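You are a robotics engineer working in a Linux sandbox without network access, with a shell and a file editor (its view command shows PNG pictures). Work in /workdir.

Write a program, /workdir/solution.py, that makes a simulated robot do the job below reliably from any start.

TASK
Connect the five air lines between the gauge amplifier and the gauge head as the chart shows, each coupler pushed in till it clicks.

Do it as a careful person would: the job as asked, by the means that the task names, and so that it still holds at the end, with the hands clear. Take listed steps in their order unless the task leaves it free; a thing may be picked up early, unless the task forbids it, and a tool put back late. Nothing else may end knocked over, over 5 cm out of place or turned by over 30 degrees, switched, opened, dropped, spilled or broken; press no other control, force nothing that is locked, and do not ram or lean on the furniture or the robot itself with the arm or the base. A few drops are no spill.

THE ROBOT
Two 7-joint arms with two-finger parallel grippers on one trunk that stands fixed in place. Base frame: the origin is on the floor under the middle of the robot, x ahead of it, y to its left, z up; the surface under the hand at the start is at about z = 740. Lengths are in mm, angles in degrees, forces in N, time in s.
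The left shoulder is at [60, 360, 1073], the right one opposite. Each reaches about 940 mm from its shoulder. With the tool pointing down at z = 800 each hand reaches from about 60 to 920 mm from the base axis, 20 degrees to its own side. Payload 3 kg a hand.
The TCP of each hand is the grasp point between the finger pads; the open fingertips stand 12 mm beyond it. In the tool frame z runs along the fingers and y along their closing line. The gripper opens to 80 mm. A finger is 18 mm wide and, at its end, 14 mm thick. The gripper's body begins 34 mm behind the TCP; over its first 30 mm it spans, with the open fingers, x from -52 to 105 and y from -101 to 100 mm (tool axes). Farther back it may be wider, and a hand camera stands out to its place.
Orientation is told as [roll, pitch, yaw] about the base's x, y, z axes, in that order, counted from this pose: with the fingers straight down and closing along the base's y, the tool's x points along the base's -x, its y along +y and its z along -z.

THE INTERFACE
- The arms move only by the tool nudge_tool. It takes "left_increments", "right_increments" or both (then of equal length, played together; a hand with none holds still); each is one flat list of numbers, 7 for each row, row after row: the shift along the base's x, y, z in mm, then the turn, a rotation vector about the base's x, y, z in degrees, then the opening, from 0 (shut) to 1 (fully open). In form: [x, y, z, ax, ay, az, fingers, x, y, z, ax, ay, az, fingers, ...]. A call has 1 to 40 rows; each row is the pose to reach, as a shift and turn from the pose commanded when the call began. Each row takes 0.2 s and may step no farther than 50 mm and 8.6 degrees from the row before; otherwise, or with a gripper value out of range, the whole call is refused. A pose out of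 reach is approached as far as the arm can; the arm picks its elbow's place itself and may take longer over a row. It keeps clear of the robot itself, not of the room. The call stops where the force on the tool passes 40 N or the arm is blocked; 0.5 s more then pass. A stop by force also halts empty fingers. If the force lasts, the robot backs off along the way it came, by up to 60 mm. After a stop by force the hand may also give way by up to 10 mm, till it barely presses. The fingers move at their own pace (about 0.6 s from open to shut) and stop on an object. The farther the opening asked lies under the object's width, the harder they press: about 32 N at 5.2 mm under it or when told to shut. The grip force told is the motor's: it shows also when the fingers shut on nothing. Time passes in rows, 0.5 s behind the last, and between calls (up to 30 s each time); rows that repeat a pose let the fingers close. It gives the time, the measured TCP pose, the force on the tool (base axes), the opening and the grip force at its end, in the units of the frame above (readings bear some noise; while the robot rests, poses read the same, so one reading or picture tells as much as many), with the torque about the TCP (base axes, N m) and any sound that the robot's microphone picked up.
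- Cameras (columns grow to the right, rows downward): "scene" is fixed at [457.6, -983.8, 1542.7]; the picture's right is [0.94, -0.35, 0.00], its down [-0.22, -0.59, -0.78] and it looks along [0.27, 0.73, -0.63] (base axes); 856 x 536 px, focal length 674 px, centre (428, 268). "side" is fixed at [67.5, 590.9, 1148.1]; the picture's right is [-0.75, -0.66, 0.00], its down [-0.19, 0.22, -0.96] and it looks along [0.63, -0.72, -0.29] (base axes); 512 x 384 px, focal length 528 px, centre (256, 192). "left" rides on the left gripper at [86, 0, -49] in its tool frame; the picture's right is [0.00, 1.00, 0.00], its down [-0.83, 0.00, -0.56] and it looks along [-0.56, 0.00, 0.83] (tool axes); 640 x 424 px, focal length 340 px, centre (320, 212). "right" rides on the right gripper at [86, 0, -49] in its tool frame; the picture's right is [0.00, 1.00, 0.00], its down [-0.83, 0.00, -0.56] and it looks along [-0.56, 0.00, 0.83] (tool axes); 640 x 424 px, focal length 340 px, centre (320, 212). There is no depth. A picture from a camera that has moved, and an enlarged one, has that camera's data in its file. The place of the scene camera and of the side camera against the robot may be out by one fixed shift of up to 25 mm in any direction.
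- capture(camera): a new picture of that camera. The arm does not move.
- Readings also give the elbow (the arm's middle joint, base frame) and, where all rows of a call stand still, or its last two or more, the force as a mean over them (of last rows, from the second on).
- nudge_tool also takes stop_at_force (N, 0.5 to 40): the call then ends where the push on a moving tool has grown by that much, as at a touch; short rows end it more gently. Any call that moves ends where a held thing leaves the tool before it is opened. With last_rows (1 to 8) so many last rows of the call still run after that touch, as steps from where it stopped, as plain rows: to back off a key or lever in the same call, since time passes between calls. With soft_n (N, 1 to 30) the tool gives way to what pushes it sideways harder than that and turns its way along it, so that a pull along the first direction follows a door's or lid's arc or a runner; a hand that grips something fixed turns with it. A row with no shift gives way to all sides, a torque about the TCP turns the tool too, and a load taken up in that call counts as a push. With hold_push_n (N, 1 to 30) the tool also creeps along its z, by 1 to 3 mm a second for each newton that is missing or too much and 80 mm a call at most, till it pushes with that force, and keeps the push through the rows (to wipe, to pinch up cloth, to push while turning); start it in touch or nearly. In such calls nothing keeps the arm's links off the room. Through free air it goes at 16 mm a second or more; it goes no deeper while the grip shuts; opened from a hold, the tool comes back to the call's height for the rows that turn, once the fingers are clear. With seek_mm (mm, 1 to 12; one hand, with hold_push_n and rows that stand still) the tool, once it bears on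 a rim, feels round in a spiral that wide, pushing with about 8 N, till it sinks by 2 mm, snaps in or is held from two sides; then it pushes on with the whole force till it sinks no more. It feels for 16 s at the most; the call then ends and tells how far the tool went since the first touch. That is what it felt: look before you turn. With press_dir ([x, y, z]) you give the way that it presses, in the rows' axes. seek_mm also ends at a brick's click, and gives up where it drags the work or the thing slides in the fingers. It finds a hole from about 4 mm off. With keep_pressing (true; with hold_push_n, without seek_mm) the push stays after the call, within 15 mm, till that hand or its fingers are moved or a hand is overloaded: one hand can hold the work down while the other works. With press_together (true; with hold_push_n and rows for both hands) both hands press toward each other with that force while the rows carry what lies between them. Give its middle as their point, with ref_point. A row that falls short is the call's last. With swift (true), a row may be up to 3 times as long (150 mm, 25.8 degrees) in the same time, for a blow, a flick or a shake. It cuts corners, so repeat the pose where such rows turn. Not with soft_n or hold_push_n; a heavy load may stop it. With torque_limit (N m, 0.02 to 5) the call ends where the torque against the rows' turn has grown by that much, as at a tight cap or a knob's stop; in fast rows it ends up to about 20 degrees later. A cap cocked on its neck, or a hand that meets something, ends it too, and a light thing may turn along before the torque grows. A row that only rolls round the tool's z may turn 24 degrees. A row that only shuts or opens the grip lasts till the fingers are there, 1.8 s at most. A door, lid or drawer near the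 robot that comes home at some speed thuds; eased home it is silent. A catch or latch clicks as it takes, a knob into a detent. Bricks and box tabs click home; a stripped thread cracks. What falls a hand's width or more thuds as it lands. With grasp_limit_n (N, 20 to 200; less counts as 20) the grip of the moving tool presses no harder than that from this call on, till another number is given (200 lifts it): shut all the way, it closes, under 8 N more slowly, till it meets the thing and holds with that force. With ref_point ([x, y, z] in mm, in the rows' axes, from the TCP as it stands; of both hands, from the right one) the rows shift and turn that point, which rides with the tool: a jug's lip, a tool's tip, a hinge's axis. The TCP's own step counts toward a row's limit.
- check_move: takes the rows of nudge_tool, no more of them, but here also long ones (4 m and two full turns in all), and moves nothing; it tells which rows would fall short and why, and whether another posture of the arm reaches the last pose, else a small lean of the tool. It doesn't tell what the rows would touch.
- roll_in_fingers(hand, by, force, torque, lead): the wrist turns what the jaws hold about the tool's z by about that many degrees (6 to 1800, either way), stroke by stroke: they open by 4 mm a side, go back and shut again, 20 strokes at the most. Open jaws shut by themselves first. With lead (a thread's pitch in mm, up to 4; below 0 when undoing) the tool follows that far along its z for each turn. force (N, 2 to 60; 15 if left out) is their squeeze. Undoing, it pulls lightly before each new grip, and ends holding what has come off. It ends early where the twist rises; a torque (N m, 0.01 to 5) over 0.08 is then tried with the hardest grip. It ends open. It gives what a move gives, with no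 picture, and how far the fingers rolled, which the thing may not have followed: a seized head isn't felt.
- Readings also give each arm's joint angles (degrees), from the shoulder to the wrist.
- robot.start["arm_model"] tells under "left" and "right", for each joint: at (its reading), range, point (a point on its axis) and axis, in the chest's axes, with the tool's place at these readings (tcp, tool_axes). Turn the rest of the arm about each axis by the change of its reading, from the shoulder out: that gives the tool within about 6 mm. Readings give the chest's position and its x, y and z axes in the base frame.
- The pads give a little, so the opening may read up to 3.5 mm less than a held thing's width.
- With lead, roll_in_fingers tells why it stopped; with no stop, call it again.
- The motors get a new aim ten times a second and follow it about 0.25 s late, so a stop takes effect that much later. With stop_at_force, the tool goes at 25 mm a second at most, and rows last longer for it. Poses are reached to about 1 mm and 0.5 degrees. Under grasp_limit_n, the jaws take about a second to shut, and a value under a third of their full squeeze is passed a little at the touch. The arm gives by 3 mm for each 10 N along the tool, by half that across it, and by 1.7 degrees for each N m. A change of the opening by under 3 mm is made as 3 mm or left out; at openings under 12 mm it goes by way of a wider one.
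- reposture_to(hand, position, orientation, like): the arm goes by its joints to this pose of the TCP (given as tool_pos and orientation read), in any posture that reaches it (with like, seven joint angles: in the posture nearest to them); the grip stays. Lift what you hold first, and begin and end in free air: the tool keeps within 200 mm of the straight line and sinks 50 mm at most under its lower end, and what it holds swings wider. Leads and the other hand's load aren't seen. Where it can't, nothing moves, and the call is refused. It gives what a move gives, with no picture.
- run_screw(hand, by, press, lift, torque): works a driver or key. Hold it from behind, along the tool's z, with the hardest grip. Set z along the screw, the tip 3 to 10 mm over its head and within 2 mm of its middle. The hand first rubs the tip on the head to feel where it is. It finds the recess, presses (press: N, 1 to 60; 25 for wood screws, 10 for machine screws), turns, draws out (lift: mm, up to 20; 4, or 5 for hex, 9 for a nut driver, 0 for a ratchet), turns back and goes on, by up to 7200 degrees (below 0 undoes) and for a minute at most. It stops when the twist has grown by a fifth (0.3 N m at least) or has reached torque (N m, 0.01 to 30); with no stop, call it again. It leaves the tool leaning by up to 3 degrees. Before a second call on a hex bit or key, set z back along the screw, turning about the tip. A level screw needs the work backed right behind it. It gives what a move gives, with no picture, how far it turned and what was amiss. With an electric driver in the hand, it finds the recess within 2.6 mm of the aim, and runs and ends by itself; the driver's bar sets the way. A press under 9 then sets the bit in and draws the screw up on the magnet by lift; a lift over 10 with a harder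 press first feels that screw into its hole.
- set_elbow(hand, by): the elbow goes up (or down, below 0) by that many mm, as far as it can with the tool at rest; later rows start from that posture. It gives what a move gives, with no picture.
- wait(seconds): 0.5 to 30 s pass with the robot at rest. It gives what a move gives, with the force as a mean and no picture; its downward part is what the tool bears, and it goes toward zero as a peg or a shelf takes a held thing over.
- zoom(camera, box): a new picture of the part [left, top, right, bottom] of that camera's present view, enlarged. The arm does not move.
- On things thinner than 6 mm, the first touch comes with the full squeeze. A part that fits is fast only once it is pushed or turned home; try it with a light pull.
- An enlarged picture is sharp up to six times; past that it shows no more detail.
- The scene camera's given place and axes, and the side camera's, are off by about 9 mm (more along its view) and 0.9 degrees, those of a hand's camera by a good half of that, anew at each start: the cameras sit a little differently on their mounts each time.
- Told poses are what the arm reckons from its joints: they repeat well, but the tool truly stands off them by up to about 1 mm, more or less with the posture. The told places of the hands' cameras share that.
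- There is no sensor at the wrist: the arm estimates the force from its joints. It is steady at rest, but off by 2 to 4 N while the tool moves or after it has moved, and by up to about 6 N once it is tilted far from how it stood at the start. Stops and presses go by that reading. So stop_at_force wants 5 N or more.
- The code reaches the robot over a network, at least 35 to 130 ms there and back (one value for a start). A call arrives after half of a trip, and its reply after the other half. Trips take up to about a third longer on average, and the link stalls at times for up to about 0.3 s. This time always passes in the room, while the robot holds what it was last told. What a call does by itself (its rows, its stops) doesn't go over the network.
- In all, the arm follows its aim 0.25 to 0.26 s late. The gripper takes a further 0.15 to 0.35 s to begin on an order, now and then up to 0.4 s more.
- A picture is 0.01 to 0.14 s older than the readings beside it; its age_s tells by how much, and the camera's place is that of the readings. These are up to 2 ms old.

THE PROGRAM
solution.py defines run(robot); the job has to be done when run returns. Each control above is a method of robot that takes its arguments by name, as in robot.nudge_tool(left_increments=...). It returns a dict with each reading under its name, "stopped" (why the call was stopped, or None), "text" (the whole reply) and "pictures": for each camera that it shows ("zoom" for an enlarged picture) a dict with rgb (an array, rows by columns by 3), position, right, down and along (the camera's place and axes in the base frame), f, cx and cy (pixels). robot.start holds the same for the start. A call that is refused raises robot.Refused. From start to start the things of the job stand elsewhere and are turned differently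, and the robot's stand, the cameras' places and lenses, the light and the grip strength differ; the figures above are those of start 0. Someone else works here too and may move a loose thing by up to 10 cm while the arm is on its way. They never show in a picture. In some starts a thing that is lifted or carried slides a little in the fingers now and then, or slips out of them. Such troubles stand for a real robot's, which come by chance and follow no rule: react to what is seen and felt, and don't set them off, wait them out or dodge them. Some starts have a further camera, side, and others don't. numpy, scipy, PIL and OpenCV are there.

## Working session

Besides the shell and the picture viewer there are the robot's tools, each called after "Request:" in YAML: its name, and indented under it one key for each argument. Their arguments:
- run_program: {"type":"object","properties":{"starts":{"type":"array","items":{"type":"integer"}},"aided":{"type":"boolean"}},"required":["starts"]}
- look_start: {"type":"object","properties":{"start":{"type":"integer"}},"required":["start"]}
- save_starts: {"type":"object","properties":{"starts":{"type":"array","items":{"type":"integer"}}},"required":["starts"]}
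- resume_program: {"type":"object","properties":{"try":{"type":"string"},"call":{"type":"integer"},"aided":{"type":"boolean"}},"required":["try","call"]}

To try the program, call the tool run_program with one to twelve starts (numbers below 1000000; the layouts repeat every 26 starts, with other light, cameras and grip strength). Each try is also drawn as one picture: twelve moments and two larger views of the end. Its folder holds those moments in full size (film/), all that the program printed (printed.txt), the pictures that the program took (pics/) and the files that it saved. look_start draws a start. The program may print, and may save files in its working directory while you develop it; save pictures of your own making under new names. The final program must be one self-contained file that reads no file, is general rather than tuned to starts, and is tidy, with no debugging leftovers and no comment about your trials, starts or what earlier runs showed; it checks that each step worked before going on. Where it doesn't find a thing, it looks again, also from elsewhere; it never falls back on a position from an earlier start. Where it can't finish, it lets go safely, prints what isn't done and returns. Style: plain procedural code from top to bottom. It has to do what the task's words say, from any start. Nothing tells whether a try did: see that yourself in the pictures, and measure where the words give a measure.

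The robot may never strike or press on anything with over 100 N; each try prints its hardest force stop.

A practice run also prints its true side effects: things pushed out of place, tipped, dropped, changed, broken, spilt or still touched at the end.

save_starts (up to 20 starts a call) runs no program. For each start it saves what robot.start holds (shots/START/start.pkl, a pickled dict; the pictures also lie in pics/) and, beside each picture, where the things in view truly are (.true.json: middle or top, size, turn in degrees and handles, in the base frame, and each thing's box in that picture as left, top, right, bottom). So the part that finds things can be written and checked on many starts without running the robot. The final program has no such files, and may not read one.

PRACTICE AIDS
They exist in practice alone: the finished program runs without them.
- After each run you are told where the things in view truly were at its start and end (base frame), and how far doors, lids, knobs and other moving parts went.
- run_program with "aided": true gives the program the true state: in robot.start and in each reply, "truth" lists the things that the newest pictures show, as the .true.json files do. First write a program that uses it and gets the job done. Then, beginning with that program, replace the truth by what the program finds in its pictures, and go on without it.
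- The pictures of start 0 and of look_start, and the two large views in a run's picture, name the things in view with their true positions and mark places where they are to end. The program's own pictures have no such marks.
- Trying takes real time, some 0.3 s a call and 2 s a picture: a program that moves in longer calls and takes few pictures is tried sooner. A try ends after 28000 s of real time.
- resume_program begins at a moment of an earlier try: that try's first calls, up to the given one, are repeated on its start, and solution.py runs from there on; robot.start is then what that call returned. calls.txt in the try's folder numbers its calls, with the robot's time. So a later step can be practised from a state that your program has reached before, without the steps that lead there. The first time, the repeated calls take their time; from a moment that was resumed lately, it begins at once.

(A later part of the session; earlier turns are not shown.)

```bash
cd /workdir && cat src/p8_main.py
```

```text
# ---------------------------------------------------------------- the job

class Unfinished(Exception):
    """The job cannot go on."""


def raised_by(box):
    return box.face[2] + abs(box.slope) * 2 * PORT_PITCH - PORT_HEIGHT - TABLE


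def push_box(job, name, face, yaw):
    """Slides a box backward to a pose, with the open fingers high on its face."""
    hand, box = side_of(job, name), job.boxes[name]

    def pose(face, yaw, back, up=0):
        level = face * [1, 1, 0] + (TABLE + 57 + up) * UP
        return level + frame(yaw) @ [back - 5, 40 * SIDE[hand], 0], tool_axes(0, -20, yaw)

    job.opening[hand] = 80
    move_alone(job, hand, pose(box.face, box.yaw, -25, 100))
    if move(job, hand, pose(box.face, box.yaw, -25, 40), pose(box.face, box.yaw, -12), step=15):
        move(job, hand, pose(face, yaw, 0), step=3, rest=2)
        job.boxes[name] = changed(box, face=face, yaw=yaw)
    move(job, hand, pose(face, yaw, -25), pose(face, yaw, -40, 100), step=25)


def haul_out(job, box):
    """Pulls a short way toward the robot on the line whose hose runs under a box from its outer side."""
    hand = side_of(job, box.name)
    corner = box.face + SIDE[hand] * BOX_WIDTH / 2 * heading(box.yaw + 90)
    trails = [(clearance(np.vstack([job.hoses[one.colour], one.centre]), blocks_of(box)), one)
              for one in job.couplers if one.likeness and (one.centre - corner) @ (corner - box.face) > 0]
    gap, coupler = min(trails, key=lambda trail: trail[0], default=(np.inf, None))
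    grasp = gap < 15 and plan_grasp(job, coupler, coupler_handles(coupler), job.hoses, [hand], flips=[1])
    grasp = grasp and pick_coupler(job, coupler, grasp)
    if not grasp:
        return
    level = levelled(grasp.coupler)
    span, end = np.linalg.norm((level.centre - corner)[:2]), box.yaw + SIDE[hand] * 165
    swing = [(span - 10, yaw) for yaw in np.linspace(bearing(level.centre - corner), end, 9)[1:]]
    pull = [(distance, end) for distance in np.arange(span + 5, span + 70, 15)]
    move(job, hand, (grasp.pose[0] + 25 * UP - 8 * level.axes[:, 0], grasp.pose[1]), step=10)
    strained = 0
    for distance, yaw in swing + pull:
        move(job, hand, carried(grasp, level, corner + distance * heading(yaw) + 8 * UP, frame(yaw)), step=6, rest=2)
        strained += np.linalg.norm(hand_force(job, hand)) > 8
        if strained == 3 or not holding(job, grasp):
            break
    lay_down(job, grasp, free_spot(job, grasp, Record(hand=hand, pitch=-8)))


def free_lines(job, least):
    """Gets each box that is raised by at least so much off its hose: slides it back and, if need be, pulls the hose.

    The pull draws the box forward again, so that it stays near its place.
    """
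    for name, home in job.homes.items():
        for step, (back, swing) in enumerate(((18, 0), (27, 6)) + ((0, 0), (27, 6)) * 4):
            face, box = home.face + back * heading(home.yaw), job.boxes[name]
            if raised_by(box) < (RAISED if step else least):
                break
            if not back:
                survey(job)
                haul_out(job, job.boxes[name])
                look_over(job, 0, 0)
            elif (face - box.face) @ heading(home.yaw) > 3:
                push_box(job, name, face, home.yaw - swing * SIDE[side_of(job, name)])
            else:
                continue
            job.opening = {hand: 80 for hand in HANDS}
            measure_box(job, name)


def hands_near(coupler):
    return sorted(HANDS, key=lambda hand: -SIDE[hand] * coupler.centre[1])


def plan_rake(job, coupler, stretches, hands):
    """The first stretch of a hose behind which the shut fingers can stand before a box, with their pose; or None.

    The hand's way from there must not cross another line that is plugged in.
    """
    solids, others = solid_blocks(job), coupler_blocks(job, coupler)
    tied = np.concatenate([job.hoses[colour] for colour, _ in job.plugged if colour != coupler.colour] + [[UP]])
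    for stretch, hand in product(stretches, hands):
        box = min(job.boxes.values(), key=lambda box: clearance(stretch.place[None], blocks_of(box)))
        pose = stretch.place * [1, 1, 0] + 13 * heading(box.yaw) + (TABLE + 14.8) * UP, tool_axes(0, -15, box.yaw)
        lane = [(pose[0], frame(box.yaw), [-195, -35, -50], [15, 35, 50])]
        if (abs(heading(stretch.yaw) @ heading(box.yaw)) < 0.5 and clearance(stretch.place[None], solids) < 100
                and in_reach(hand, *pose) and hand_clearance(pose, 0, solids + others) > 3
                and clearance(tied, lane) > 0):
            return Record(hand=hand, pose=pose, length=stretch.length)
    return None


def rake_out(job, rake):
    """Sweeps a hose that lies too near to a box to be gripped toward the robot."""
    hand, (tcp, tool) = rake.hand, rake.pose
    job.opening[hand] = 0
    move_alone(job, hand, (tcp + 150 * UP, tool))
    if move(job, hand, (tcp + 70 * UP, tool)):
        move(job, hand, (tcp, tool), step=5, stop_at_force=10)
        move(job, hand, (tcp + 85 * unit(tool[:, 0] * [1, 1, 0]), tool), step=5, stop_at_force=LIGHT)
        place, axes = hand_pose(job, hand)
        move(job, hand, (place + 0.12 * (tcp - place), axes))
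    let_go(job, hand, 4)


def hoist(job, grasp, spot):
    """Lifts a hose high on its way to a spot, which brings a coupler that hangs over the table's edge back up."""
    (tcp, tool), (anchor, fast) = grasp.pose, anchor_of(job, grasp.coupler)
    over = anchor if fast else tcp + 170 * heading(0)
    move(job, grasp.hand, (over * [1, 1, 0] + (TABLE + 270) * UP, tool), step=20, stop_at_force=LIGHT)
    move(job, grasp.hand, (spot[0] + 40 * UP, tool), step=20, stop_at_force=LIGHT)


def bring_out(job, coupler, skip):
    """Draws a coupler that can't be gripped into the open, by its hose or else by its line's other coupler.

    So many of the hose's first stretches are left out.
    """
    stretches = trace_hose(job.hoses[coupler.colour], coupler)[skip:]
    rake = plan_rake(job, coupler, stretches, hands_near(coupler))
    grasp = plan_grasp(job, coupler, hose_handles(stretches), job.hoses, hands_near(coupler))
    twins = [one for one in job.couplers if one.colour == coupler.colour and one is not coupler and one.likeness]
    if rake and not (grasp and grasp.handle.length < 1.6 * rake.length + 30):
        return rake_out(job, rake)
    far_end = twins and plan_grasp(job, twins[0], coupler_handles(twins[0]), job.hoses, hands_near(twins[0]))
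    if far_end and not (grasp and grasp.handle.length < 250):
        grasp, length = pick_coupler(job, twins[0], far_end), LINE_SPAN
    elif grasp:
        grasp, length = pick_hose(job, coupler, grasp), grasp.handle.length
    spot = grasp and towing_spot(job, grasp, coupler, length)
    if spot and not coupler.likeness and coupler.centre[0] < TABLE_FRONT + 50:
        hoist(job, grasp, spot)
    if grasp:
        lay_down(job, grasp, spot)


def couplers_in_the_way(job, colour):
    """How many of the other loose couplers a line would lie across once it is plugged in."""
    one, other = (seated_coupler(job, colour, name).centre for name in job.boxes)
    angles = np.linspace(0.01, np.pi - 0.01, 40)[:, None]
    depth = 290 - 0.35 * np.linalg.norm(one - other)
    bow = (one + other + np.cos(angles) * (one - other)) / 2 - depth * np.sin(angles) ** 0.7 * heading(0)
    return sum(np.linalg.norm((bow - loose.centre)[:, :2], axis=1).min() < 35
               for loose in job.couplers if loose.colour != colour)


def next_end(job):
    """The loose coupler that is best taken next and the box that it is to go to, or None.

    A line that is begun is finished first; then the space before the boxes is cleared, the nearest coupler first,
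    without burying others. An end that has been tried often is put off.
    """
    ends = []
    for colour in COLOURS:
        names = sorted((name for name in job.boxes if (colour, name) not in job.plugged),
                       key=lambda name: job.boxes[name].face[1])
        loose = sorted((one for one in job.couplers if one.colour == colour), key=lambda one: one.centre[1])
        rank = 1000 if len(names) == 1 else -130 * couplers_in_the_way(job, colour)
        if len(loose) < len(names):
            names = [names[int(one.axes[1, 0] > 0)] for one in loose]
        for coupler, name in zip(loose, names):
            tries, gap = job.tries[colour, name], min(clearance(coupler.centre[None], solid_blocks(job)), 125)
            nearness = max(one.centre[0] for one in loose) + 0.1 * coupler.centre[0] - 3 * gap
            if tries < MOST_TRIES:
                ends.append((rank + 400 * (tries > 0) + nearness - 1500 * (tries // 5), coupler, name))
    return max(ends, key=lambda end: end[0])[1:] if ends else None


def work_on(job, coupler, name):
    """Plugs a coupler in, or else moves it to where it can be taken better."""
    end = coupler.colour, name
    job.tries[end] += 1
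    job.detour = min(20 + 15 * job.tries[end], 60)
    posture = plugging_posture(job, coupler, name)
    if not posture:
        return
    hands = coupler.likeness and job.misses[end] < 2 and [posture.hand, other_hand(posture.hand)]
    grasp = hands and plan_grasp(job, coupler, coupler_handles(coupler), job.hoses, hands, posture)
    if not grasp or (grasp.cost > 100 and job.tries[end] % 3):
        bring_out(job, coupler, 2 * (job.tries[end] // 3))
        job.misses[end] = 0
        return
    doubtful, grasp = grasp.cost > 50, pick_coupler(job, coupler, grasp, posture)
    job.misses[end] = 0 if grasp else job.misses[end] + 1 + doubtful
    if grasp and not (grasp.direct and plug_in(job, grasp, name, posture)):
        lay_down(job, grasp, free_spot(job, grasp, posture))


def connect_lines(job):
    while True:
        if job.snags > 2:
            look_over(job, 0, 0)
            free_lines(job, PERHAPS_RAISED)
            job.snags = 0
        survey(job)
        unclicked = next((end for end in job.plugged if not job.entered[end]), None)
        if unclicked and job.misses[unclicked] < 3:
            job.misses[unclicked] += 1
            press_again(job, *unclicked)
        elif unclicked:
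            del job.entered[unclicked]
        elif end := next_end(job):
            work_on(job, *end)
        else:
            return


def clear_hands(job):
    """Sets down whatever a hand still holds and takes both hands up and away."""
    for hand in HANDS:
        if job.opening[hand] == 0:
            place, axes = hand_pose(job, hand)
            move(job, hand, (place + (LYING_HEIGHT + 8 - place[2]) * UP, axes), step=5, stop_at_force=10)
            let_go(job, hand, 26)
        withdraw(job, hand)
    move_hands(job, {hand: [rise(job, hand, 920), lookout(hand)] for hand in HANDS})


def run(robot):
    job = Record(robot=robot, reading=robot.start, opening={hand: 80 for hand in HANDS}, snaps=0,
                 mount={hand: np.zeros(6) for hand in HANDS}, entered={}, plugged=[], tries=Counter(), misses=Counter(),
                 snags=0, detour=30)
    try:
        measure_boxes(job)
        job.chart, job.homes = find_chart(job), dict(job.boxes)
        free_lines(job, RAISED)
        connect_lines(job)
    except (Unfinished, robot.Refused) as trouble:
        print("Stopped early:", trouble)
    clear_hands(job)
    for colour, name in product(COLOURS, BOX_BLOCKS):
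        if (colour, name) not in job.plugged or not job.entered.get((colour, name)):
            print(f"Not done: the {colour} line is not connected to the {name}.")
```

```bash
cd /workdir && cat src/p1_core.py
```

```text
"""Connects five air lines between a gauge amplifier and a gauge head as a chart shows.

Lengths are in mm, angles in degrees and forces in N; places are in the base frame.
"""
from collections import Counter
from contextlib import suppress
from functools import lru_cache
from itertools import product
from types import SimpleNamespace as Record

import cv2
import numpy as np
from scipy.optimize import least_squares, linear_sum_assignment
from scipy.spatial import cKDTree
from scipy.spatial.transform import Rotation

HANDS = ("left", "right")
SIDE = {"left": 1, "right": -1}
UP = np.array([0.0, 0.0, 1.0])
TABLE, TABLE_FRONT = 740.0, 430.0
CAMERA_PLACE = np.array([86.0, 0.0, -49.0])
CAMERA_SIGHT = np.array([-0.562, 0.0, 0.827])
EASY_POSTURE = [6, -6, 4, 111, 2, 83, 9]
LOOKOUT_PITCH = 8
FINGERTIPS = np.array([[6.1, -39.9, 12.0], [6.1, 39.9, 12.0]])

PORT_PITCH = 44.0
PORT_HEIGHT = 28.0
BOX_WIDTH = 235.0
BOX_HEIGHT = 60.0
# Each box's blocks: from and to how far behind its face, half their width, their height.
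BOX_BLOCKS = {"amplifier": [(0, 150, 120, 60), (105, 150, 120, 160)],
              "gauge head": [(0, 170, 120, 60), (110, 162, 26, 112)]}
RING_OUTER, RING_INNER = 10.2, 4.35
# How far above the table a box seems to stand if it is surely on a hose, and if it may be.
RAISED, PERHAPS_RAISED = 1.9, 0.9

CHART_ROW = 43.6
CORNERS = np.array([[-1, -1], [1, -1], [1, 1], [-1, 1]])

# The sleeves' colours as log_colours gives them, less the table's.
COLOURS = {"blue": (-0.58, 0.67, 0.03), "red": (0.77, 0.11, -0.19), "yellow": (-0.05, -0.7, 0.22),
           "green": (-0.87, -0.28, -0.2), "white": (-0.18, 0.17, 0.62)}
LYING_HEIGHT = TABLE + 7.5
LINE_SPAN = 555.0
SEATED = 12.0
SLEEVE_GRIP, GRIP_HEIGHT = -11.5, 6.5
# The grips on a coupler: the part, how far from the middle and how much askew, the openings, the drawback.
COUPLER_HANDLES = [("sleeve", SLEEVE_GRIP, 0, (26, 21), 0), ("sleeve", SLEEVE_GRIP, 13, (27,), 14),
                   ("hex", 0, 0, (26, 21), 20), ("boot", -18, 0, (26, 21), 22), ("hex", 10, 0, (26, 21), 25),
                   ("body", -8, 25, (31,), 35), ("body", -8, 45, (42,), 48)]
SLEEVE_WIDTHS = 12.3, 14.8
# Pulls on a hose that shift no box and undo no coupler: for a hand that turns, and for one that doesn't.
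GENTLE, LIGHT = 11.0, 7.0
MOST_TRIES = 25


# ---------------------------------------------------------------- geometry

def changed(record, **fields):
    return Record(**{**vars(record), **fields})


def heading(yaw):
    return np.array([np.cos(np.radians(yaw)), np.sin(np.radians(yaw)), 0.0])


def bearing(vector):
    return np.degrees(np.arctan2(vector[1], vector[0]))


def wrap(angle):
    return (angle + 180) % 360 - 180


def unit(vector):
    return vector / np.linalg.norm(vector)


def turn(vector):
    return Rotation.from_rotvec(vector, degrees=True).as_matrix()


def tool_axes(roll=0.0, pitch=0.0, yaw=0.0):
    """The tool's axes, as columns, for an orientation as the robot tells it."""
    return Rotation.from_euler("xyz", [roll, pitch, yaw], degrees=True).as_matrix() @ np.diag([-1.0, 1.0, -1.0])


def tool_yaw(axes):
    return wrap(bearing(axes[:, 1]) - 90)


def circle(count):
    angles = np.linspace(0, 2 * np.pi, count, endpoint=False)
    return np.stack([np.cos(angles), np.sin(angles)], 1)


def port_place(box, index):
    """The mouth of a port; they are counted from 0 at the left."""
    return box.face + (2 - index) * PORT_PITCH * (heading(box.yaw + 90) + box.slope * UP)


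def frame(yaw):
    """Level axes, as columns: along a heading, to its left and up."""
    return turn(yaw * UP)


def blocks_of(box):
    """Solid blocks (origin, axes, lowest corner, highest corner) that make up a box."""
    foot = box.face - PORT_HEIGHT * UP
    return [(foot, frame(box.yaw), [near, -half, 0], [far, half, height])
            for near, far, half, height in BOX_BLOCKS[box.name]]


def clearance(points, blocks):
    """How near each set of points comes to the blocks; below zero if it reaches into one."""
    nearest = np.full(points.shape[:-2], np.inf)
    for origin, axes, low, high in blocks:
        local = (points - origin) @ axes
        nearest = np.minimum(nearest, np.maximum(low - local, local - high).max(-1).min(-1))
    return nearest


# ---------------------------------------------------------------- pictures

def make_view(picture, mount):
    """A picture with its camera's pose, corrected by the mount's shift and turn."""
    told = np.array([picture["right"], picture["down"], picture["along"]], float)
    return Record(picture=picture, rgb=picture["rgb"], focal=picture["f"],
                  middle=np.array([picture["cx"], picture["cy"]]) - 0.5,
                  eye=np.array(picture["position"], float) + mount[:3] @ told, axes=turn(-mount[3:]) @ told)


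def project(view, points):
    local = (points - view.eye) @ view.axes.T
    return view.middle + view.focal * local[..., :2] / np.maximum(local[..., 2:], 1.0)


def sample(view, image, points, border=cv2.BORDER_CONSTANT):
    """The image's values where the points appear; unless told otherwise, zero outside the picture."""
    pixels = project(view, points).astype(np.float32)
    rows = pixels.reshape(-1, pixels.shape[-2], 2)
    return cv2.remap(image, rows, None, cv2.INTER_LINEAR, None, border).reshape(pixels.shape[:-1] + image.shape[2:])


def grid(origin, down, right, downs, rights):
    """Points of a plane, laid out like the pixels of an image."""
    return origin + np.asarray(downs)[:, None, None] * down + np.asarray(rights)[None, :, None] * right


def log_colours(rgb):
    """Red and blue against green, and the brightness, all as logarithms."""
    red, green, blue = np.moveaxis(np.log(rgb.astype(np.float32) + 8), -1, 0)
    return np.stack([red - green, blue - green, (red + green + blue) / 3], -1)


def grey(view):
    return cv2.GaussianBlur(view.rgb.astype(np.float32).mean(2), (0, 0), 0.6)


def peak(image):
    """The row and column of an image's highest point, finer than a pixel."""
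    row, column = np.unravel_index(np.argmax(image), image.shape)
    place = []
    for line, at in ((image[:, column], row), (image[row], column)):
        before, top, after = np.pad(line, 1, "reflect")[at:at + 3]
        place.append(at + 0.5 * (after - before) / max(2 * top - before - after, 1e-9))
    return np.array(place)


# ---------------------------------------------------------------- the two boxes

def brassiness(rgb):
    smooth = cv2.GaussianBlur(rgb.astype(np.float32), (0, 0), 0.7)
    return (smooth[..., 0] + smooth[..., 1] - 2 * smooth[..., 2]) / (smooth.sum(2) + 90)


def find_port_rows(view):
    """Rough poses of the boxes whose five brass rings show in a picture, the clearest first."""
    brass = brassiness(view.rgb)
    brightness = view.rgb.astype(np.float32).sum(2)
    step = 2.0
    places = grid(np.array([0, 0, TABLE + PORT_HEIGHT]), heading(0), heading(90),
                  np.arange(560, 960, step), np.arange(-560, 560, step))
    spokes = circle(12) @ np.array([heading(90), UP])
    on = np.array([sample(view, brass, places + 7.3 * spoke) for spoke in spokes])
    off = np.array([sample(view, brass, places + 13.5 * spoke) for spoke in spokes])
    around = np.mean([sample(view, brightness, places + 7.3 * spoke) for spoke in spokes], 0)
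    holed = sample(view, brightness, places) < 0.9 * around
    rings = np.clip(np.sort(on - off, 0)[4], 0, 0.12) * holed
    rings = cv2.GaussianBlur(cv2.dilate(rings, np.ones((3, 3))), (0, 0), 1.0)
    rows = [(yaw, pitch) for yaw in np.arange(-45, 46, 1.5) for pitch in PORT_PITCH + np.arange(-3, 4, 1.5)]
    best, which = np.zeros_like(rings), np.zeros(rings.shape, int)
    for number, (yaw, pitch) in enumerate(rows):
        shifts = np.outer(np.arange(-2, 3), pitch / step * heading(yaw + 90)[:2])
        five = np.array([cv2.warpAffine(rings, np.array([[1, 0, y], [0, 1, x]]), rings.shape[::-1]) for x, y in shifts])
        vote = (five.mean(0) + five.min(0)) / 2
        which[vote > best] = number
        best = np.maximum(best, vote)
    found = []
    while best.max() > 0.085 and len(found) < 2:
        at = np.unravel_index(np.argmax(best), best.shape)
        box = Record(face=places[at], yaw=rows[which[at]][0], slope=0.0, score=best[at])
        between = np.array([port_place(box, index + 0.5) for index in range(4)])
        dark = np.median(sample(view, brightness, between)) < 0.75 * around[at]
        box.name = "gauge head" if dark else "amplifier"
        found.append(box)
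        best[np.linalg.norm(places - box.face, axis=2) < 200] = 0
    return found


def measure_ring(view, brass, place, yaw, reach):
    """Where the ring expected within reach of a place shows in the picture, or None."""
    step = 0.4
    across = heading(yaw + 90)
    half = np.arange(-32, 33) * step
    radius = np.hypot(*np.meshgrid(half, half))
    pattern = sum(sign * (radius - edge) * np.exp(-0.5 * ((radius - edge) / 0.8) ** 2) / radius.clip(1)
                  for sign, edge in ((-1.0, RING_OUTER), (0.6, RING_INNER)))
    spare = int(reach / step)
    span = np.arange(-32 - spare, 33 + spare) * step
    patch = sample(view, brass, grid(place, UP, across, span, span))
    match = cv2.matchTemplate(patch, (pattern - pattern.mean()).astype(np.float32), cv2.TM_CCORR)
    up, left = (peak(match) - spare) * step
    centre = place + up * UP + left * across
    spokes = circle(24) @ np.array([across, UP])
    hole, inner, rim, outside = sample(view, brass, centre + np.array([2.0, 6.0, 8.8, 11.6])[:, None, None] * spokes)
    whole = np.mean((rim - outside > 0.04) & (inner - hole > 0.025))
    pixel = project(view, centre)
    inside = np.all(pixel > 12) and np.all(pixel < np.array(view.rgb.shape[1::-1]) - 12)
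    return pixel if whole > 0.6 and inside and max(abs(up), abs(left)) < reach - step else None


def measure_rings(view, box, reach, indices=range(5)):
    """Sightings (picture, port, pixel) of a box's open ports."""
    glossy = box.name == "gauge head"
    brass = view.rgb[..., :2].astype(np.float32).sum(2) / 500 if glossy else brassiness(view.rgb)
    pixels = [(index, measure_ring(view, brass, port_place(box, index), box.yaw, reach)) for index in indices]
    return [(view.picture, index, pixel) for index, pixel in pixels if pixel is not None]


def tool_view(picture, mount):
    """A hand camera's picture with the camera's pose in the tool's axes."""
    right = np.array([0.0, 1.0, 0.0])
    return make_view({**picture, "position": CAMERA_PLACE, "right": right, "down": np.cross(CAMERA_SIGHT, right),
                      "along": CAMERA_SIGHT}, mount)


def find_fingertips(pictures):
    """The pixels of the fully open fingers' inner corners, from pictures with different parts of the table behind."""
    view = tool_view({**pictures[0], "rgb": np.median([picture["rgb"] for picture in pictures], 0)}, np.zeros(6))
    step, spare, pixels = 0.2, 105, []
    span = np.arange(-spare, spare + 60) * step
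    for corner in FINGERTIPS:
        ways = np.array([[-1.0, 0, 0], [0, np.sign(corner[1]), 0]])
        darker_ahead, darker_outward = np.gradient(-sample(view, np.sqrt(grey(view)), grid(corner, *ways, span, span)))
        end = cv2.blur(darker_ahead, (35, 1), anchor=(0, 0))[:2 * spare, 5:2 * spare + 5]
        pad = cv2.blur(darker_outward, (1, 45), anchor=(0, 0))[5:2 * spare + 5, :2 * spare]
        pixels.append(project(view, corner + (peak(end.clip(0) * pad.clip(0)) - spare) * step @ ways))
    return np.array(pixels)


def fit_box(box, sightings, mount, fingertips):
    """The box's pose and the camera's mount that explain the fingertips and rings seen from several sides."""
    def pose(x):
        return changed(box, face=x[:3], yaw=x[3], slope=x[4])

    def misses(x):
        out = [[(x[2] - TABLE - PORT_HEIGHT) / 6, (x[3] - box.yaw) / 6, x[4] / 0.03], x[5:] / [4, 4, 8, 0.6, 0.6, 0.6],
               (project(tool_view(sightings[0][0], x[5:]), FINGERTIPS) - fingertips).ravel() / 0.4]
        for picture, index, pixel in sightings:
            view, place = make_view(picture, x[5:]), port_place(pose(x), index)
            out.append((project(view, place) - pixel) * np.linalg.norm(place - view.eye) / view.focal / 0.3)
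        return np.concatenate(out)

    fit = least_squares(misses, np.r_[box.face, box.yaw, box.slope, mount], loss="soft_l1", x_scale="jac")
    return pose(fit.x), fit.x[5:], 0.3 * np.sqrt(np.mean(np.square(fit.fun[9:])))


def label_places(box, spare, step):
    """Points along the front of a box's top, where the ports' labels are, with a spare border around them."""
    half = 2.45 * PORT_PITCH + spare
    return grid(box.face + (BOX_HEIGHT - PORT_HEIGHT) * UP, heading(box.yaw), heading(box.yaw - 90),
                np.arange(2 - spare, 35 + spare, step), np.arange(-half, half, step))


def label_strip(view, box, spare, step):
    strip = np.log(sample(view, grey(view), label_places(box, spare, step), cv2.BORDER_REPLICATE) + 30)
    width = 2 * int(4.5 / step) + 1
    ink = cv2.morphologyEx(strip if box.name == "gauge head" else -strip, cv2.MORPH_TOPHAT, np.ones((width, width)))
    return ink.clip(0, 0.7)


def follow_box(view, box):
    """Where a box stands now, told by the labels on its top; None if they don't show.

    The labels look much alike, so only those in the picture count, and a near match is preferred to a far one.
    """
    for spare, step, turns in ((140, 2.0, np.arange(-30, 31, 2)), (8, 1.0, np.arange(-2.5, 2.6, 0.5))):
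        in_picture = sample(view, np.ones(view.rgb.shape[:2], np.float32), label_places(box, 0, step))
        known = label_strip(box.portrait, box.portrait.box, 0, step) * in_picture
        matches = np.array([cv2.matchTemplate(label_strip(view, changed(box, yaw=box.yaw + by), spare, step),
                                              known, cv2.TM_CCOEFF_NORMED) for by in turns])
        shifts = np.linalg.norm(np.indices(matches.shape[1:]) * step - spare, axis=0)
        matches -= 0.12 * np.clip(shifts / 20 - 1, 0, 1)
        best = matches.max((1, 2)).argmax()
        back, right = peak(matches[best]) * step - spare
        yaw = box.yaw + turns[best]
        box = changed(box, yaw=yaw, face=box.face + back * heading(yaw) + right * heading(yaw - 90))
    return box if matches.max() > 0.55 else None
```

```bash
cd /workdir && cat src/p4_motion.py src/p5_survey.py
```

```text
# ---------------------------------------------------------------- moving and looking

def other_hand(hand):
    return HANDS[hand == "left"]


def hand_pose(job, hand):
    return np.array(job.reading[hand + "_tool_pos"], float), tool_axes(*job.reading[hand + "_orientation"])


def hand_force(job, hand):
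    return np.array(job.reading[hand + "_contact_force"], float)


def rotation_between(start, end):
    return Rotation.from_matrix(end @ start.T).as_rotvec(degrees=True)


def rows_through(start, poses, step):
    """Shifts and turns, counted from the start pose, that lead through the poses."""
    rows, (place, axes) = [], start
    for next_place, next_axes in poses:
        swing = rotation_between(axes, next_axes)
        count = int(np.ceil(max(np.linalg.norm(next_place - place) / step, np.linalg.norm(swing) / min(8, step), 0.1)))
        for part in np.arange(1, count + 1) / count:
            rows.append(np.r_[place + part * (next_place - place) - start[0],
                              rotation_between(start[1], turn(part * swing) @ axes)])
        place, axes = next_place, next_axes
    return rows


def play(job, rows, **options):
    """Plays rows of shift and turn for one or both hands. False if the robot stopped them."""
    count = max(map(len, rows.values()))
    increments = {}
    for hand, own in rows.items():
        padded = list(own) + [own[-1]] * (count - len(own))
        increments[hand + "_increments"] = [float(x) for row in padded for x in (*row, job.opening[hand] / 80)]
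    job.reading = job.robot.nudge_tool(**increments, **options)
    job.snaps += "snap" in job.reading["text"]
    return not job.reading["stopped"]


def move_hands(job, paths, step=45.0, rest=1, **options):
    """Moves each hand through its poses. False if the robot stopped on the way."""
    rows = {hand: rows_through(hand_pose(job, hand), poses, step) for hand, poses in paths.items()}
    count = max(map(len, rows.values())) + rest
    rows = {hand: own + [own[-1]] * (count - len(own)) for hand, own in rows.items()}
    for first in range(0, count, 40):
        part = {}
        for hand, own in rows.items():
            base = own[first - 1] if first else np.zeros(6)
            part[hand] = [np.r_[row[:3] - base[:3], rotation_between(turn(base[3:]), turn(row[3:]))]
                          for row in own[first:first + 40]]
        if not play(job, part, **options):
            return False
    return True


def move(job, hand, *poses, **options):
    return move_hands(job, {hand: poses}, **options)


def move_alone(job, hand, *poses, **options):
    """Moves a hand through its poses while the other one gets out of its way."""
    return move_hands(job, {hand: poses, other_hand(hand): [parking(other_hand(hand))]}, **options)


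def set_opening(job, hand, opening):
    job.opening[hand] = opening
    play(job, {hand: [np.zeros(6)] * 4})
    return job.reading[hand + "_width"]


def look(job, hand):
    return make_view(job.robot.capture(camera=hand)["pictures"][hand], job.mount[hand])


def look_closer(job, hand, view, place, size):
    """An enlarged picture of what lies within a size of a place that the view shows."""
    height, width = view.rgb.shape[:2]
    half = np.clip(view.focal * size / np.linalg.norm(place - view.eye), 40, height / 2) * np.array([1.5, 1.0])
    middle = np.clip(project(view, place), half, np.array([width, height]) - half)
    box = [int(round(x)) for x in (*(middle - half), *(middle + half))]
    return make_view(job.robot.zoom(camera=hand, box=box)["pictures"]["zoom"], job.mount[hand])


def viewpoint(target, axes, distance):
    """The hand's pose from which its camera looks at a target."""
    return target - axes @ (CAMERA_PLACE + distance * CAMERA_SIGHT), axes


def lookout(hand, ahead=0, outward=0):
    return np.array([550.0 + ahead, (270.0 + outward) * SIDE[hand], 1160.0]), tool_axes(pitch=LOOKOUT_PITCH)


def parking(hand):
    return np.array([500.0, 450.0 * SIDE[hand], 1120.0]), tool_axes(pitch=LOOKOUT_PITCH)


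def rise(job, hand, height):
    """The pose straight above the hand's, at least at a height."""
    place, axes = hand_pose(job, hand)
    return place + max(height - place[2], 0) * UP, axes


def withdraw(job, hand):
    """Takes a hand up from among the hoses. One that has caught on a finger is slackened and slipped off sideways."""
    height = 1040 if job.entered else 830
    for reach, swing in ((100, 0), (-200, 0), (100, 60), (100, 0), (-200, 0), (100, -120), (100, 0), (-200, 0)):
        if hand_pose(job, hand)[0][2] > height - 5 or move(job, hand, rise(job, hand, height), step=20,
                                                          stop_at_force=LIGHT):
            return
        place, axes = hand_pose(job, hand)
        low = place - np.clip(place[2] - 845, 0, 70) * UP
        inward = heading(tool_yaw(axes) + 90) * np.copysign(1, -SIDE[hand] * axes[1, 1])
        job.opening[hand] = 80 if low[2] > 820 else 26
        move(job, hand, (low, axes), (low + reach * inward, turn(swing * UP) @ axes), step=20, stop_at_force=LIGHT)


def unwind(job, hand, place):
    """Brings an arm whose shoulder has wound itself up, or whose elbow has locked, back to an easy posture."""
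    shoulder, _, _, elbow = job.reading[hand + "_joint angles"][:4]
    if abs(shoulder) > 35 or elbow < 30:
        with suppress(job.robot.Refused):
            job.reading = job.robot.reposture_to(hand=hand, position=place.tolist(), orientation=[0, LOOKOUT_PITCH, 0],
                                                 like=EASY_POSTURE)


def in_reach(hand, place, axes):
    """Whether the arm is long enough for a pose, and its wrist turns far enough."""
    flange = place - 200 * axes[:, 2] - [60, 360 * SIDE[hand], 1073]
    wrist = flange - 88 * unit(flange - (flange @ axes[:, 2]) * axes[:, 2])
    return np.linalg.norm(wrist) < 707 and -150 < tool_yaw(axes) * SIDE[hand] < 128 + bearing(flange) * SIDE[hand]


# ---------------------------------------------------------------- getting to know the bench

def find_boxes(job):
    """Rough poses of both boxes, by name; looks from further places till both are seen."""
    found = {}
    for ahead, aside, height in ((570, 185, 1010), (570, 330, 1030), (480, 185, 1060), (640, 200, 1040)):
        move_hands(job, {hand: [(np.array([ahead, aside * SIDE[hand], height]), tool_axes(pitch=-12))]
                         for hand in HANDS})
        rows = [box for hand in HANDS for box in find_port_rows(look(job, hand))]
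        found.update({box.name: box for box in sorted(rows, key=lambda box: box.score)})
        if len(found) == 2:
            return found
    raise Unfinished("the amplifier and the gauge head were not both found")


def side_of(job, name):
    """The hand on whose side of the pair a box stands."""
    return "left" if job.boxes[name].face[1] == max(box.face[1] for box in job.boxes.values()) else "right"


def measure_box(job, name):
    """Looks at a box's rings from four sides, which also tells how that camera sits on its mount."""
    hand, box, mount = side_of(job, name), job.boxes[name], job.mount[side_of(job, name)]
    sightings, miss = [], np.inf
    for pitch, yaw in ((-22, 0), (-12, 32), (-12, -32), (0, 0)):
        move_alone(job, hand, viewpoint(box.face, tool_axes(0, pitch, box.yaw + yaw), 210), rest=2)
        view = make_view(look(job, hand).picture, mount)
        if not sightings:
            box = next((row for row in find_port_rows(view) if row.name == name), box)
        sightings += measure_rings(view, box, 10)
        if sightings:
            box, mount, miss = fit_box(box, sightings, mount, job.fingertips[hand])
    move(job, hand, lookout(hand))
    if len(sightings) < 10 or miss > 0.5:
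        return False
    portrait = changed(make_view(view.picture, mount), box=box)
    job.boxes[name], job.mount[hand] = changed(box, portrait=portrait), mount
    return True


def measure_boxes(job):
    for attempt in range(3):
        pictures = []
        for ahead, aside in ((585, 260), (545, 320), (505, 380)):
            move_hands(job, {hand: [(np.array([ahead + 15 * attempt, aside * SIDE[hand], 1020]), tool_axes(pitch=32))]
                             for hand in HANDS})
            pictures.append({hand: look(job, hand).picture for hand in HANDS})
        job.fingertips = {hand: find_fingertips([pair[hand] for pair in pictures]) for hand in HANDS}
        job.boxes = find_boxes(job)
        if all(measure_box(job, name) for name in job.boxes):
            return
    raise Unfinished("the ports could not be measured")


def find_chart(job):
    for hand, ahead, aside, height, pitch, yaw in (
            ("right", 640, 400, 1080, -27, 15), ("right", 680, 520, 1080, -30, -5), ("right", 600, 300, 1120, -32, 10),
            ("left", 640, 400, 1080, -27, 15), ("left", 620, 150, 1120, -32, -10), ("right", 620, 150, 1120, -32, -10)):
        move(job, hand, (np.array([ahead, aside * SIDE[hand], height]), tool_axes(0, pitch, yaw * SIDE[hand])))
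        chart = read_chart(look(job, hand), job.boxes)
        move(job, hand, lookout(hand))
        if chart:
            return chart
    raise Unfinished("the chart could not be read")


def seated_coupler(job, colour, name, depth=SEATED):
    """A coupler as it sits in its port, with its middle that far before the box's face."""
    box = job.boxes[name]
    port = port_place(box, job.chart.ports[colour][name])
    return Record(colour=colour, centre=port - depth * heading(box.yaw), axes=frame(box.yaw))


def fixtures(job):
    """Blocks for what hides the table: the boxes and the couplers that are plugged in."""
    seats = [seated_coupler(job, *end) for end in job.plugged]
    return ([block for box in job.boxes.values() for block in blocks_of(box)]
            + [(seat.centre, seat.axes, [-26, -9, -6], [12, 9, 6]) for seat in seats])


def shows_in_port(job, views, colour, name):
    """Whether a sleeve of the colour shows before its port."""
    seat = seated_coupler(job, colour, name)
    sleeves = np.array([[(along, aside + shift, 5) for along in (-14, -10, -6, -2) for aside in (-3, 0, 3)]
                        for shift in range(-8, 9, 2)])
    return any(sample(view, view.shares[colour], seat.centre + sleeves @ seat.axes.T).mean(1).max() > 0.35
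               for view in views)


def look_over(job, ahead, outward):
    """Pictures of the bench from both hands, and the boxes that show in them; brings their poses up to date."""
    for hand in HANDS:
        withdraw(job, hand)
    job.opening = {hand: 20 for hand in HANDS}
    move_hands(job, {hand: [rise(job, hand, 920), lookout(hand, ahead, outward)] for hand in HANDS}, rest=2)
    for hand in HANDS:
        unwind(job, hand, lookout(hand, ahead, outward)[0])
    views = {hand: look(job, hand) for hand in HANDS}
    shown = {name: follow_box(views[side_of(job, name)], box) for name, box in job.boxes.items()}
    for name, now in shown.items():
        if now and (np.linalg.norm(now.face - job.boxes[name].face) > 6 or abs(now.yaw - job.boxes[name].yaw) > 2.5):
            job.boxes[name] = now
    return [find_colours(view, fixtures(job)) for view in views.values()], {name for name in shown if shown[name]}


def hidden_couplers(job):
    """Guesses at the couplers that don't show: each is where its hose, traced from the other end, leaves off."""
    known, guesses = job.couplers + [seated_coupler(job, *end) for end in job.plugged], []
    for colour in COLOURS:
        ends = [one for one in known if one.colour == colour]
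        stretches = trace_hose(job.hoses[colour], ends[0]) if len(ends) == 1 else []
        if len(stretches) > 1:
            way = unit(stretches[-1].place - stretches[-2].place)
            centre = (stretches[-1].place + 35 * way) * [1, 1, 0] + LYING_HEIGHT * UP
            guesses.append(Record(colour=colour, centre=centre, axes=frame(bearing(way)), likeness=0))
    return guesses


def survey(job):
    """Finds the plugged couplers, the loose ones and the hoses; looks from further places till all ten are clear."""
    views, found, lost = [], [], set(job.boxes)
    for ahead, outward in ((0, 0), (-70, -110), (70, 120), (110, -120)):
        pair, shown = look_over(job, ahead, outward)
        views, lost = views + pair, lost - shown
        job.plugged = [end for end in job.entered if shows_in_port(job, views, *end)]
        counts = Counter(2 * list(COLOURS)) - Counter(colour for colour, _ in job.plugged)
        found += [one for view in pair for colour in counts for one in find_couplers(view, colour)]
        seats = [seated_coupler(job, *end) for end in job.plugged]
        job.couplers = distinct([one for one in found if all(apart(one, seat) for seat in seats
                                                             if seat.colour == one.colour)], counts)
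        if not lost and len(job.plugged) + sum(one.likeness > 0.5 for one in job.couplers) == 10:
            break
    if lost:
        raise Unfinished(f"the {lost.pop()} can no longer be made out")
    hoses = [find_hoses(view) for view in views[:2]]
    job.hoses = {colour: np.concatenate([own[colour][own[colour][:, 1] * SIDE[hand] > -20]
                                         for hand, own in zip(HANDS, hoses)]) for colour in COLOURS}
    job.couplers += hidden_couplers(job)
    return views
```

```bash
cd /workdir && cat src/p7_plug.py; cat dev/trace.py
```

```text
# ---------------------------------------------------------------- plugging in

def plugging_posture(job, coupler, name):
    """The hand for a port, its pitch, its roll about the port's axis and how far it can twist from there."""
    seat, own = seated_coupler(job, coupler.colour, name, SEATED - 2), side_of(job, name)
    solids, others = solid_blocks(job), coupler_blocks(job, coupler)

    def fits(posture):
        for roll in posture.roll + posture.twist * np.array([-1, 0, 1]):
            tcp, tool = proper_grip(seat, posture.pitch, roll)
            points = tcp + hand_points(16) @ tool.T
            if not (in_reach(posture.hand, tcp, tool) and points[:, 2].min() > TABLE + 12
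                    and clearance(points, solids) > 2.5 and clearance(points, others) > 5):
                return False
        return True

    postures = [Record(hand=hand, pitch=pitch, roll=roll, twist=twist) for hand, pitch, roll, twist
                in product(HANDS, (-8, -15, -21), range(-21, 22, 3), (12, 9, 6, 3))]
    postures.sort(key=lambda one: 20 * (one.hand != own) + (one.pitch + 8) ** 2 / 16 + abs(one.roll) - 4 * one.twist)
    return next(filter(fits, postures), None)


def on_sleeve(job, hand):
    """Whether the fingers stand as far apart as on a sleeve; the hex is thicker and the boot thinner."""
    return SLEEVE_WIDTHS[0] < job.reading[hand + "_width"] < SLEEVE_WIDTHS[1]


def check_grip(job, grasp, view, posture):
    """The grasp as an enlarged picture shows it now, and whether it is fit for plugging in."""
    if not on_sleeve(job, grasp.hand):
        return grasp, False
    place, axes = hand_pose(job, grasp.hand)
    guess = held_coupler(job, grasp)
    ahead = unit(guess.axes[:, 0] - (guess.axes[:, 0] @ axes[:, 1]) * axes[:, 1])
    guess = changed(guess, centre=guess.centre - ((guess.centre - place) @ axes[:, 1]) * axes[:, 1],
                    axes=np.stack([ahead, axes[:, 1], np.cross(ahead, axes[:, 1])], 1))
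    closer = look_closer(job, grasp.hand, view, guess.centre - 8 * ahead, 16)
    coupler = fit_coupler(guess, [closer], [1.5, 0.7, 2.5, 5, 0.5], in_hand=True)
    along, _, below = (place - coupler.centre) @ coupler.axes
    pitch = -np.degrees(np.arcsin(coupler.axes[:, 0] @ axes[:, 2]))
    fit = -16.5 < along < -8 and 1 < below < 9.5 and -9 < pitch - posture.pitch < 6
    return changed(grasp, coupler=coupler, pose=(place, axes)), fit


def regrip(job, grasp, box, posture):
    """Rests the held coupler on a box's top, loosens the fingers and takes it properly."""
    hand, ahead = grasp.hand, heading(box.yaw)
    for back, aside in product((42, 30), np.array([0, 40, 80]) * SIDE[hand]):
        centre = box.face + frame(box.yaw) @ [back, aside, BOX_HEIGHT - PORT_HEIGHT + LYING_HEIGHT - TABLE]
        resting = changed(grasp.coupler, centre=centre, axes=frame(box.yaw))
        tcp, tool = carried(grasp, grasp.coupler, centre + UP, resting.axes)
        beyond = tcp + 10 * ahead + 10 * UP, tool
        proper = proper_grip(changed(resting, centre=centre + 0.5 * UP), posture.pitch)
        if in_reach(hand, *beyond) and in_reach(hand, *proper) and hand_clearance(beyond, 16, blocks_of(box)[1:]) > 5:
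            break
    if not move(job, hand, beyond, step=20, stop_at_force=GENTLE) or not holding(job, grasp):
        return grasp
    move(job, hand, (tcp + 6 * UP, tool), (tcp, tool), step=3, stop_at_force=8)
    opening, slid = 15.8 if abs((tcp - proper[0]) @ ahead) < 7 and on_sleeve(job, hand) else 20, 0
    for _ in range(3):
        set_opening(job, hand, opening)
        move(job, hand, (proper[0] - slid * ahead, proper[1]), step=3, stop_at_force=10)
        width = set_opening(job, hand, 0)
        grasp = changed(grasp, coupler=changed(resting, centre=centre - slid * ahead), pose=hand_pose(job, hand))
        opening, slid = 20, slid + (13 if width > SLEEVE_WIDTHS[1] else -12)
        if on_sleeve(job, hand) or not -13 < slid < 27:
            break
    return grasp


def sight_port(job, view, colour, name):
    """Brings the box's pose up to date from a picture taken over the port. False if it doesn't show."""
    box, index = follow_box(view, job.boxes[name]), job.chart.ports[colour][name]
    if not box:
        return False
    nearest = sorted(range(5), key=lambda other: abs(other - index))[:3]
    for _, other, pixel in measure_rings(view, box, 5, nearest)[:1]:
        ray, port = np.append(pixel - view.middle, view.focal) @ view.axes, port_place(box, other)
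        box = changed(box, face=box.face + view.eye + ray * (port[2] - view.eye[2]) / ray[2] - port)
    job.boxes[name] = box
    return True


def depth_of(job, grasp, name):
    """How far the held coupler's middle is from being seated."""
    seat = seated_coupler(job, grasp.coupler.colour, name)
    return (seat.centre - held_coupler(job, grasp).centre) @ seat.axes[:, 0]


def enter_port(job, grasp, name, posture):
    """Feeds the nipple into the port, trying around the aim where it meets the rim."""
    hand, seat = grasp.hand, seated_coupler(job, grasp.coupler.colour, name)

    def pose(*offset):
        return carried(grasp, grasp.coupler, seat.centre + seat.axes @ offset, seat.axes @ turn([posture.roll, 0, 0]))

    path = [pose(-26, 0, 30), pose(-20, 0, 0)]
    for aside, up in ((0, 0), (0, 3), (0, -3), (3.5, 0), (-3.5, 0)):
        move(job, hand, *path, pose(-18, aside, up), step=20, rest=2)
        if not holding(job, grasp):
            return False
        free = hand_force(job, hand)
        for short in (10.5, 7.5, 4.5):
            move(job, hand, pose(-short, aside, up), step=3)
            if (free - hand_force(job, hand)) @ seat.axes[:, 0] > 9:
                break
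        if depth_of(job, grasp, name) < 10.5:
            return True
        path = [pose(-18, aside, up)]
    move(job, hand, pose(-24, 0, 0), step=6)
    return False


def push_home(job, grasp, name, posture):
    """Presses the coupler in, turning it a little to and fro, till it clicks, and lets go of it.

    The push grows while the coupler sticks and eases where the box gives way.
    False if it hasn't clicked and a light pull brings it out again; then it is still in the hand.
    """
    hand, ahead, end = grasp.hand, heading(job.boxes[name].yaw), (grasp.coupler.colour, name)
    rows = [np.r_[0, 0, 0, part * posture.twist * ahead] for part in (0.5, 1, 0.5, 0, -0.5, -1, -0.5, 0, 0)]
    push, depth, snaps = 9.0, depth_of(job, grasp, name), job.snaps
    for _ in range(25):
        clicked = job.snaps > snaps
        offset = held_coupler(job, grasp).centre - hand_pose(job, hand)[0]
        done = play(job, {hand: rows}, hold_push_n=push, press_dir=ahead.tolist(),
                    ref_point=(offset - (offset @ ahead) * ahead).tolist())
        before, depth = depth, depth_of(job, grasp, name)
        if clicked or depth < (-0.5 if job.snaps > snaps else -7) or not done or not holding(job, grasp):
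            break
        if before - depth < 0.5:
            push = min(push + 1.5, 25)
        elif before - depth > 0.8 and depth < 0.5:
            push = max(push - 1.5, 6)
    clicked = job.snaps > snaps
    if not clicked and holding(job, grasp):
        place, axes = hand_pose(job, hand)
        move(job, hand, (place - 3 * ahead, axes))
        if move(job, hand, (place - (24 - min(depth, 0)) * ahead, axes), step=3, stop_at_force=LIGHT):
            job.entered.pop(end, None)
            return False
    job.entered[end] = clicked
    let_go(job, hand, 24)
    return True


def carry_over(job, grasp, name, aside):
    """Brings the held coupler to high above its port. False if its hose is caught or it has slipped away."""
    hand, seat = grasp.hand, seated_coupler(job, grasp.coupler.colour, name)
    place, axes = hand_pose(job, hand)
    clear = place + 25 * UP - 5 * held_coupler(job, grasp).axes[:, 0], axes
    over = carried(grasp, grasp.coupler, seat.centre + seat.axes @ [-26, aside, 105], seat.axes)
    return holding(job, grasp) and move(job, hand, clear, over, step=20, rest=2, stop_at_force=GENTLE)


def plug_in(job, grasp, name, posture):
    """Carries the held coupler to its port and pushes it home. False if it didn't go in."""
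    for aside in np.array([-24, -24, 24, -24]) * SIDE[side_of(job, name)]:
        if not carry_over(job, grasp, name, aside):
            return False
        view = look(job, grasp.hand)
        if holding(job, grasp) and sight_port(job, view, grasp.coupler.colour, name):
            grasp, fit = check_grip(job, grasp, view, posture)
            if not fit:
                grasp = regrip(job, grasp, job.boxes[name], posture)
            elif enter_port(job, grasp, name, posture):
                if push_home(job, grasp, name, posture):
                    return True
                break
    carry_over(job, grasp, name, 0)
    return False


def press_again(job, colour, name):
    """Grips a coupler that sits in its port but has not clicked, and pushes it home or else takes it out."""
    posture = plugging_posture(job, seated_coupler(job, colour, name), name)
    if not posture:
        return
    hand, posture = posture.hand, changed(posture, twist=0.6 * posture.twist)
    job.opening[hand] = 24
    tcp, tool = proper_grip(seated_coupler(job, colour, name), posture.pitch)
    move_alone(job, hand, (tcp + 105 * UP, tool), rest=2)
    if not sight_port(job, look(job, hand), colour, name):
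        return
    coupler = seated_coupler(job, colour, name, SEATED + 3)
    tcp, tool = proper_grip(coupler, posture.pitch, posture.roll)
    reached = move(job, hand, (tcp - 30 * tool[:, 2], tool), (tcp, tool), step=8, stop_at_force=10)
    width = set_opening(job, hand, 0) if reached else 0
    grasp = Record(hand=hand, coupler=coupler, width=width, pose=hand_pose(job, hand), opening=26)
    if width < SLEEVE_WIDTHS[0]:
        let_go(job, hand, 24)
    elif not push_home(job, grasp, name, posture):
        carry_over(job, grasp, name, 0)
        lay_down(job, grasp, free_spot(job, grasp, posture))


# ======== development tracing (not part of the final program)
import sys,pickle as _pk, time as _time
np.set_printoptions(precision=1,suppress=True,linewidth=250)
_S=Record(n=0,truth=None,job=None,log=open('log.txt','w'),t0=_time.time())
def _log(*a):
    print('%6.1f'%_S.job.reading['time'] if _S.job else '',*a,file=_S.log,flush=True)
def _keep(name,**kw):
    _S.n+=1; _pk.dump(dict(truth=_S.truth,read={k:v for k,v in _S.job.reading.items() if k not in('pictures','arm_model')},**kw),open('%03d_%s.pkl'%(_S.n,name),'wb')); return _S.n
class _Robot:
    def __init__(s,r): s.r=r; s.start=r.start; s.Refused=r.Refused; s.calls=0
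    def __getattr__(s,k):
        def f(**kw):
            L=getattr(s.r,k)(**kw); s.calls+=1
            if L.get('truth') and k=='capture': _S.truth=L['truth']
            if L.get('stopped'): _log('   STOP call',s.calls,str(L['stopped'])[:100],[(np.array(L[h+'_tool_pos']),np.array(L[h+'_contact_force'])) for h in HANDS if h+'_increments' in kw])
            for l in L['text'].split('\n'):
                if 'heard' in l or 'short' in l: _log('   TEXT',l[:160])
            return L
        return f
def _err(c):
    T=[t for t in _S.truth or [] if t['name']==c.colour+' coupler']
    if not T: return ''
    t=min(T,key=lambda t:np.linalg.norm(c.centre-t['centre']))
    return 'err %s yaw %.0f tilt %.0f/%.0f'%((c.centre-t['centre'])@c.axes,(bearing(c.axes[:,0])-t['yaw'])%180-90,np.degrees(np.arcsin(c.axes[2,0])),t['tilt']-90)
def _slim(v): return Record(picture=v.picture,eye=v.eye,axes=v.axes,focal=v.focal,middle=v.middle,rgb=v.rgb)
def _wrap(name,after):
    f=globals()[name]
    def g(*a,**k):
        if a and hasattr(a[0],'robot'): _S.job=a[0]
        r=f(*a,**k); after(r,*a,**k); return r
    globals()[name]=g
def _g(g): return g and '%s %s rpy %s z %.1f open %d cost %.0f %s'%(g.hand,g.handle.part,Rotation.from_matrix(g.pose[1]@np.diag([-1,1,-1])).as_euler('xyz',degrees=True).round(),g.pose[0][2],g.opening,g.cost,'direct' if g.direct else '')
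def _state(job): return {k:v for k,v in vars(job).items() if k not in('robot','reading')}
_wrap('measure_box',lambda r,job,n:_log('box',n,r,job.boxes[n].face,'%.1f %.1f'%(job.boxes[n].yaw,job.boxes[n].slope*176)))
_wrap('find_chart',lambda r,job:_log('chart',[(c[0],*p.values()) for c,p in r.ports.items()]))
_wrap('survey',lambda r,job,*a,**k:_log('SURVEY #%d call %d'%(_keep('survey',views=[_slim(v) for v in r],job=_state(job)),job.robot.calls),len(job.plugged),'in;',*['%s(%d,%d,%d|%.1f)'%(c.colour[0],*c.centre[:2],bearing(c.axes[:,0]),c.likeness) for c in sorted(job.couplers,key=lambda c:c.colour)]))
_wrap('fit_coupler',lambda r,c,views,spread,in_hand=False:_log('  fit #%d'%_keep('hand' if in_hand else 'fit%d'%len(views),guess=c,views=[_slim(v) for v in views],result=r),'hand' if in_hand else len(views),r.colour,r.centre,'d',(r.centre-c.centre)@c.axes,'c %.2f'%r.contrast,_err(r)))
_wrap('plan_grasp',lambda r,*a,**k:_log('  plan',_g(r)))
_wrap('pick_hose',lambda r,job,c,*a,**k:_log(' pick hose',c.colour,r and 'width %.1f at %s'%(r.width,r.pose[0])))
_wrap('towing_spot',lambda r,job,g,c,l:_log(' tow to',r and r[0],round(l)))
_wrap('pick_coupler',lambda r,job,c,*a,**k:_log(' pick',c.colour,r and 'width %.1f z %.1f'%(r.width,r.pose[0][2])))
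_wrap('sight_port',lambda r,job,v,c,n:_log('  port #%d'%_keep('port',views=[_slim(v)],job=_state(job),end=(c,n)),c,n,r,job.boxes[n].face))
_wrap('check_grip',lambda r,job,g,v,p:_log('  grip',r[1],job.reading[g.hand+'_width'],(r[0].pose[0]-r[0].coupler.centre)@r[0].coupler.axes,'%.1f/%d'%(-np.degrees(np.arcsin(r[0].coupler.axes[:,0]@r[0].pose[1][:,2])),p.pitch)))
_wrap('regrip',lambda r,job,g,b,p:_log('  REGRIP',job.reading[g.hand+'_width'],hand_pose(job,g.hand)[0]))
_wrap('push_box',lambda r,job,n,f,y:_log(' PUSHED',n,f))
_wrap('press_again',lambda r,job,c,n:_log(' AGAIN',c,n,job.entered.get((c,n))))
_wrap('depth_of',lambda r,job,g,n:_log('   depth %.1f'%r,hand_force(job,g.hand)@frame(job.boxes[n].yaw),job.reading[g.hand+'_width']))
_wrap('plug_in',lambda r,job,g,n,p:_log(' PLUG',g.coupler.colour,n,r,job.entered.get((g.coupler.colour,n))))
_wrap('plugging_posture',lambda r,job,c,n:_log(' posture',c.colour,n,r and list(vars(r).values())))
_wrap('lay_down',lambda r,job,g,h:_log(' LAID',g.coupler.colour,hand_pose(job,g.hand)[0]))
_wrap('rake_out',lambda r,job,k:_log(' RAKED',k.hand,k.pose[0],round(k.length)))
_wrap('haul_out',lambda r,job,b:_log(' HAULED'))
_wrap('holding',lambda r,job,g:(not r or abs(hand_force(job,g.hand)).max()>8 and sys._getframe(2).f_code.co_name!='push_home') and _log('   hold',r,hand_pose(job,g.hand)[0],hand_force(job,g.hand),job.reading[g.hand+'_width']))
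_wrap('measure_boxes',lambda r,job:setattr(_S,'home',dict(job.boxes)))
_wd=withdraw
def withdraw(job,hand):
    n=job.robot.calls; _wd(job,hand)
    if job.robot.calls-n>1: _log(' SHAKEN',hand,job.robot.calls-n,hand_pose(job,hand)[0])
_next=next_end
def next_end(job): return _next(job) if job.reading['time']<1700 else None
_run=run
def run(robot):
    try: _run(_Robot(robot))
    finally:
        j=_S.job; print('plugged',len(j.plugged),'clicked',sum(j.entered.values()),'tries',{k[0][0]+k[1][0]:v for k,v in j.tries.items() if v>1},'moved',[(n[0],round(float(np.linalg.norm((b.face+80*heading(b.yaw)-_S.home[n].face-80*heading(_S.home[n].yaw))[:2]))),round(float(b.yaw-_S.home[n].yaw))) for n,b in j.boxes.items() if hasattr(_S,'home')],'real %.0f'%(_time.time()-_S.t0))
```

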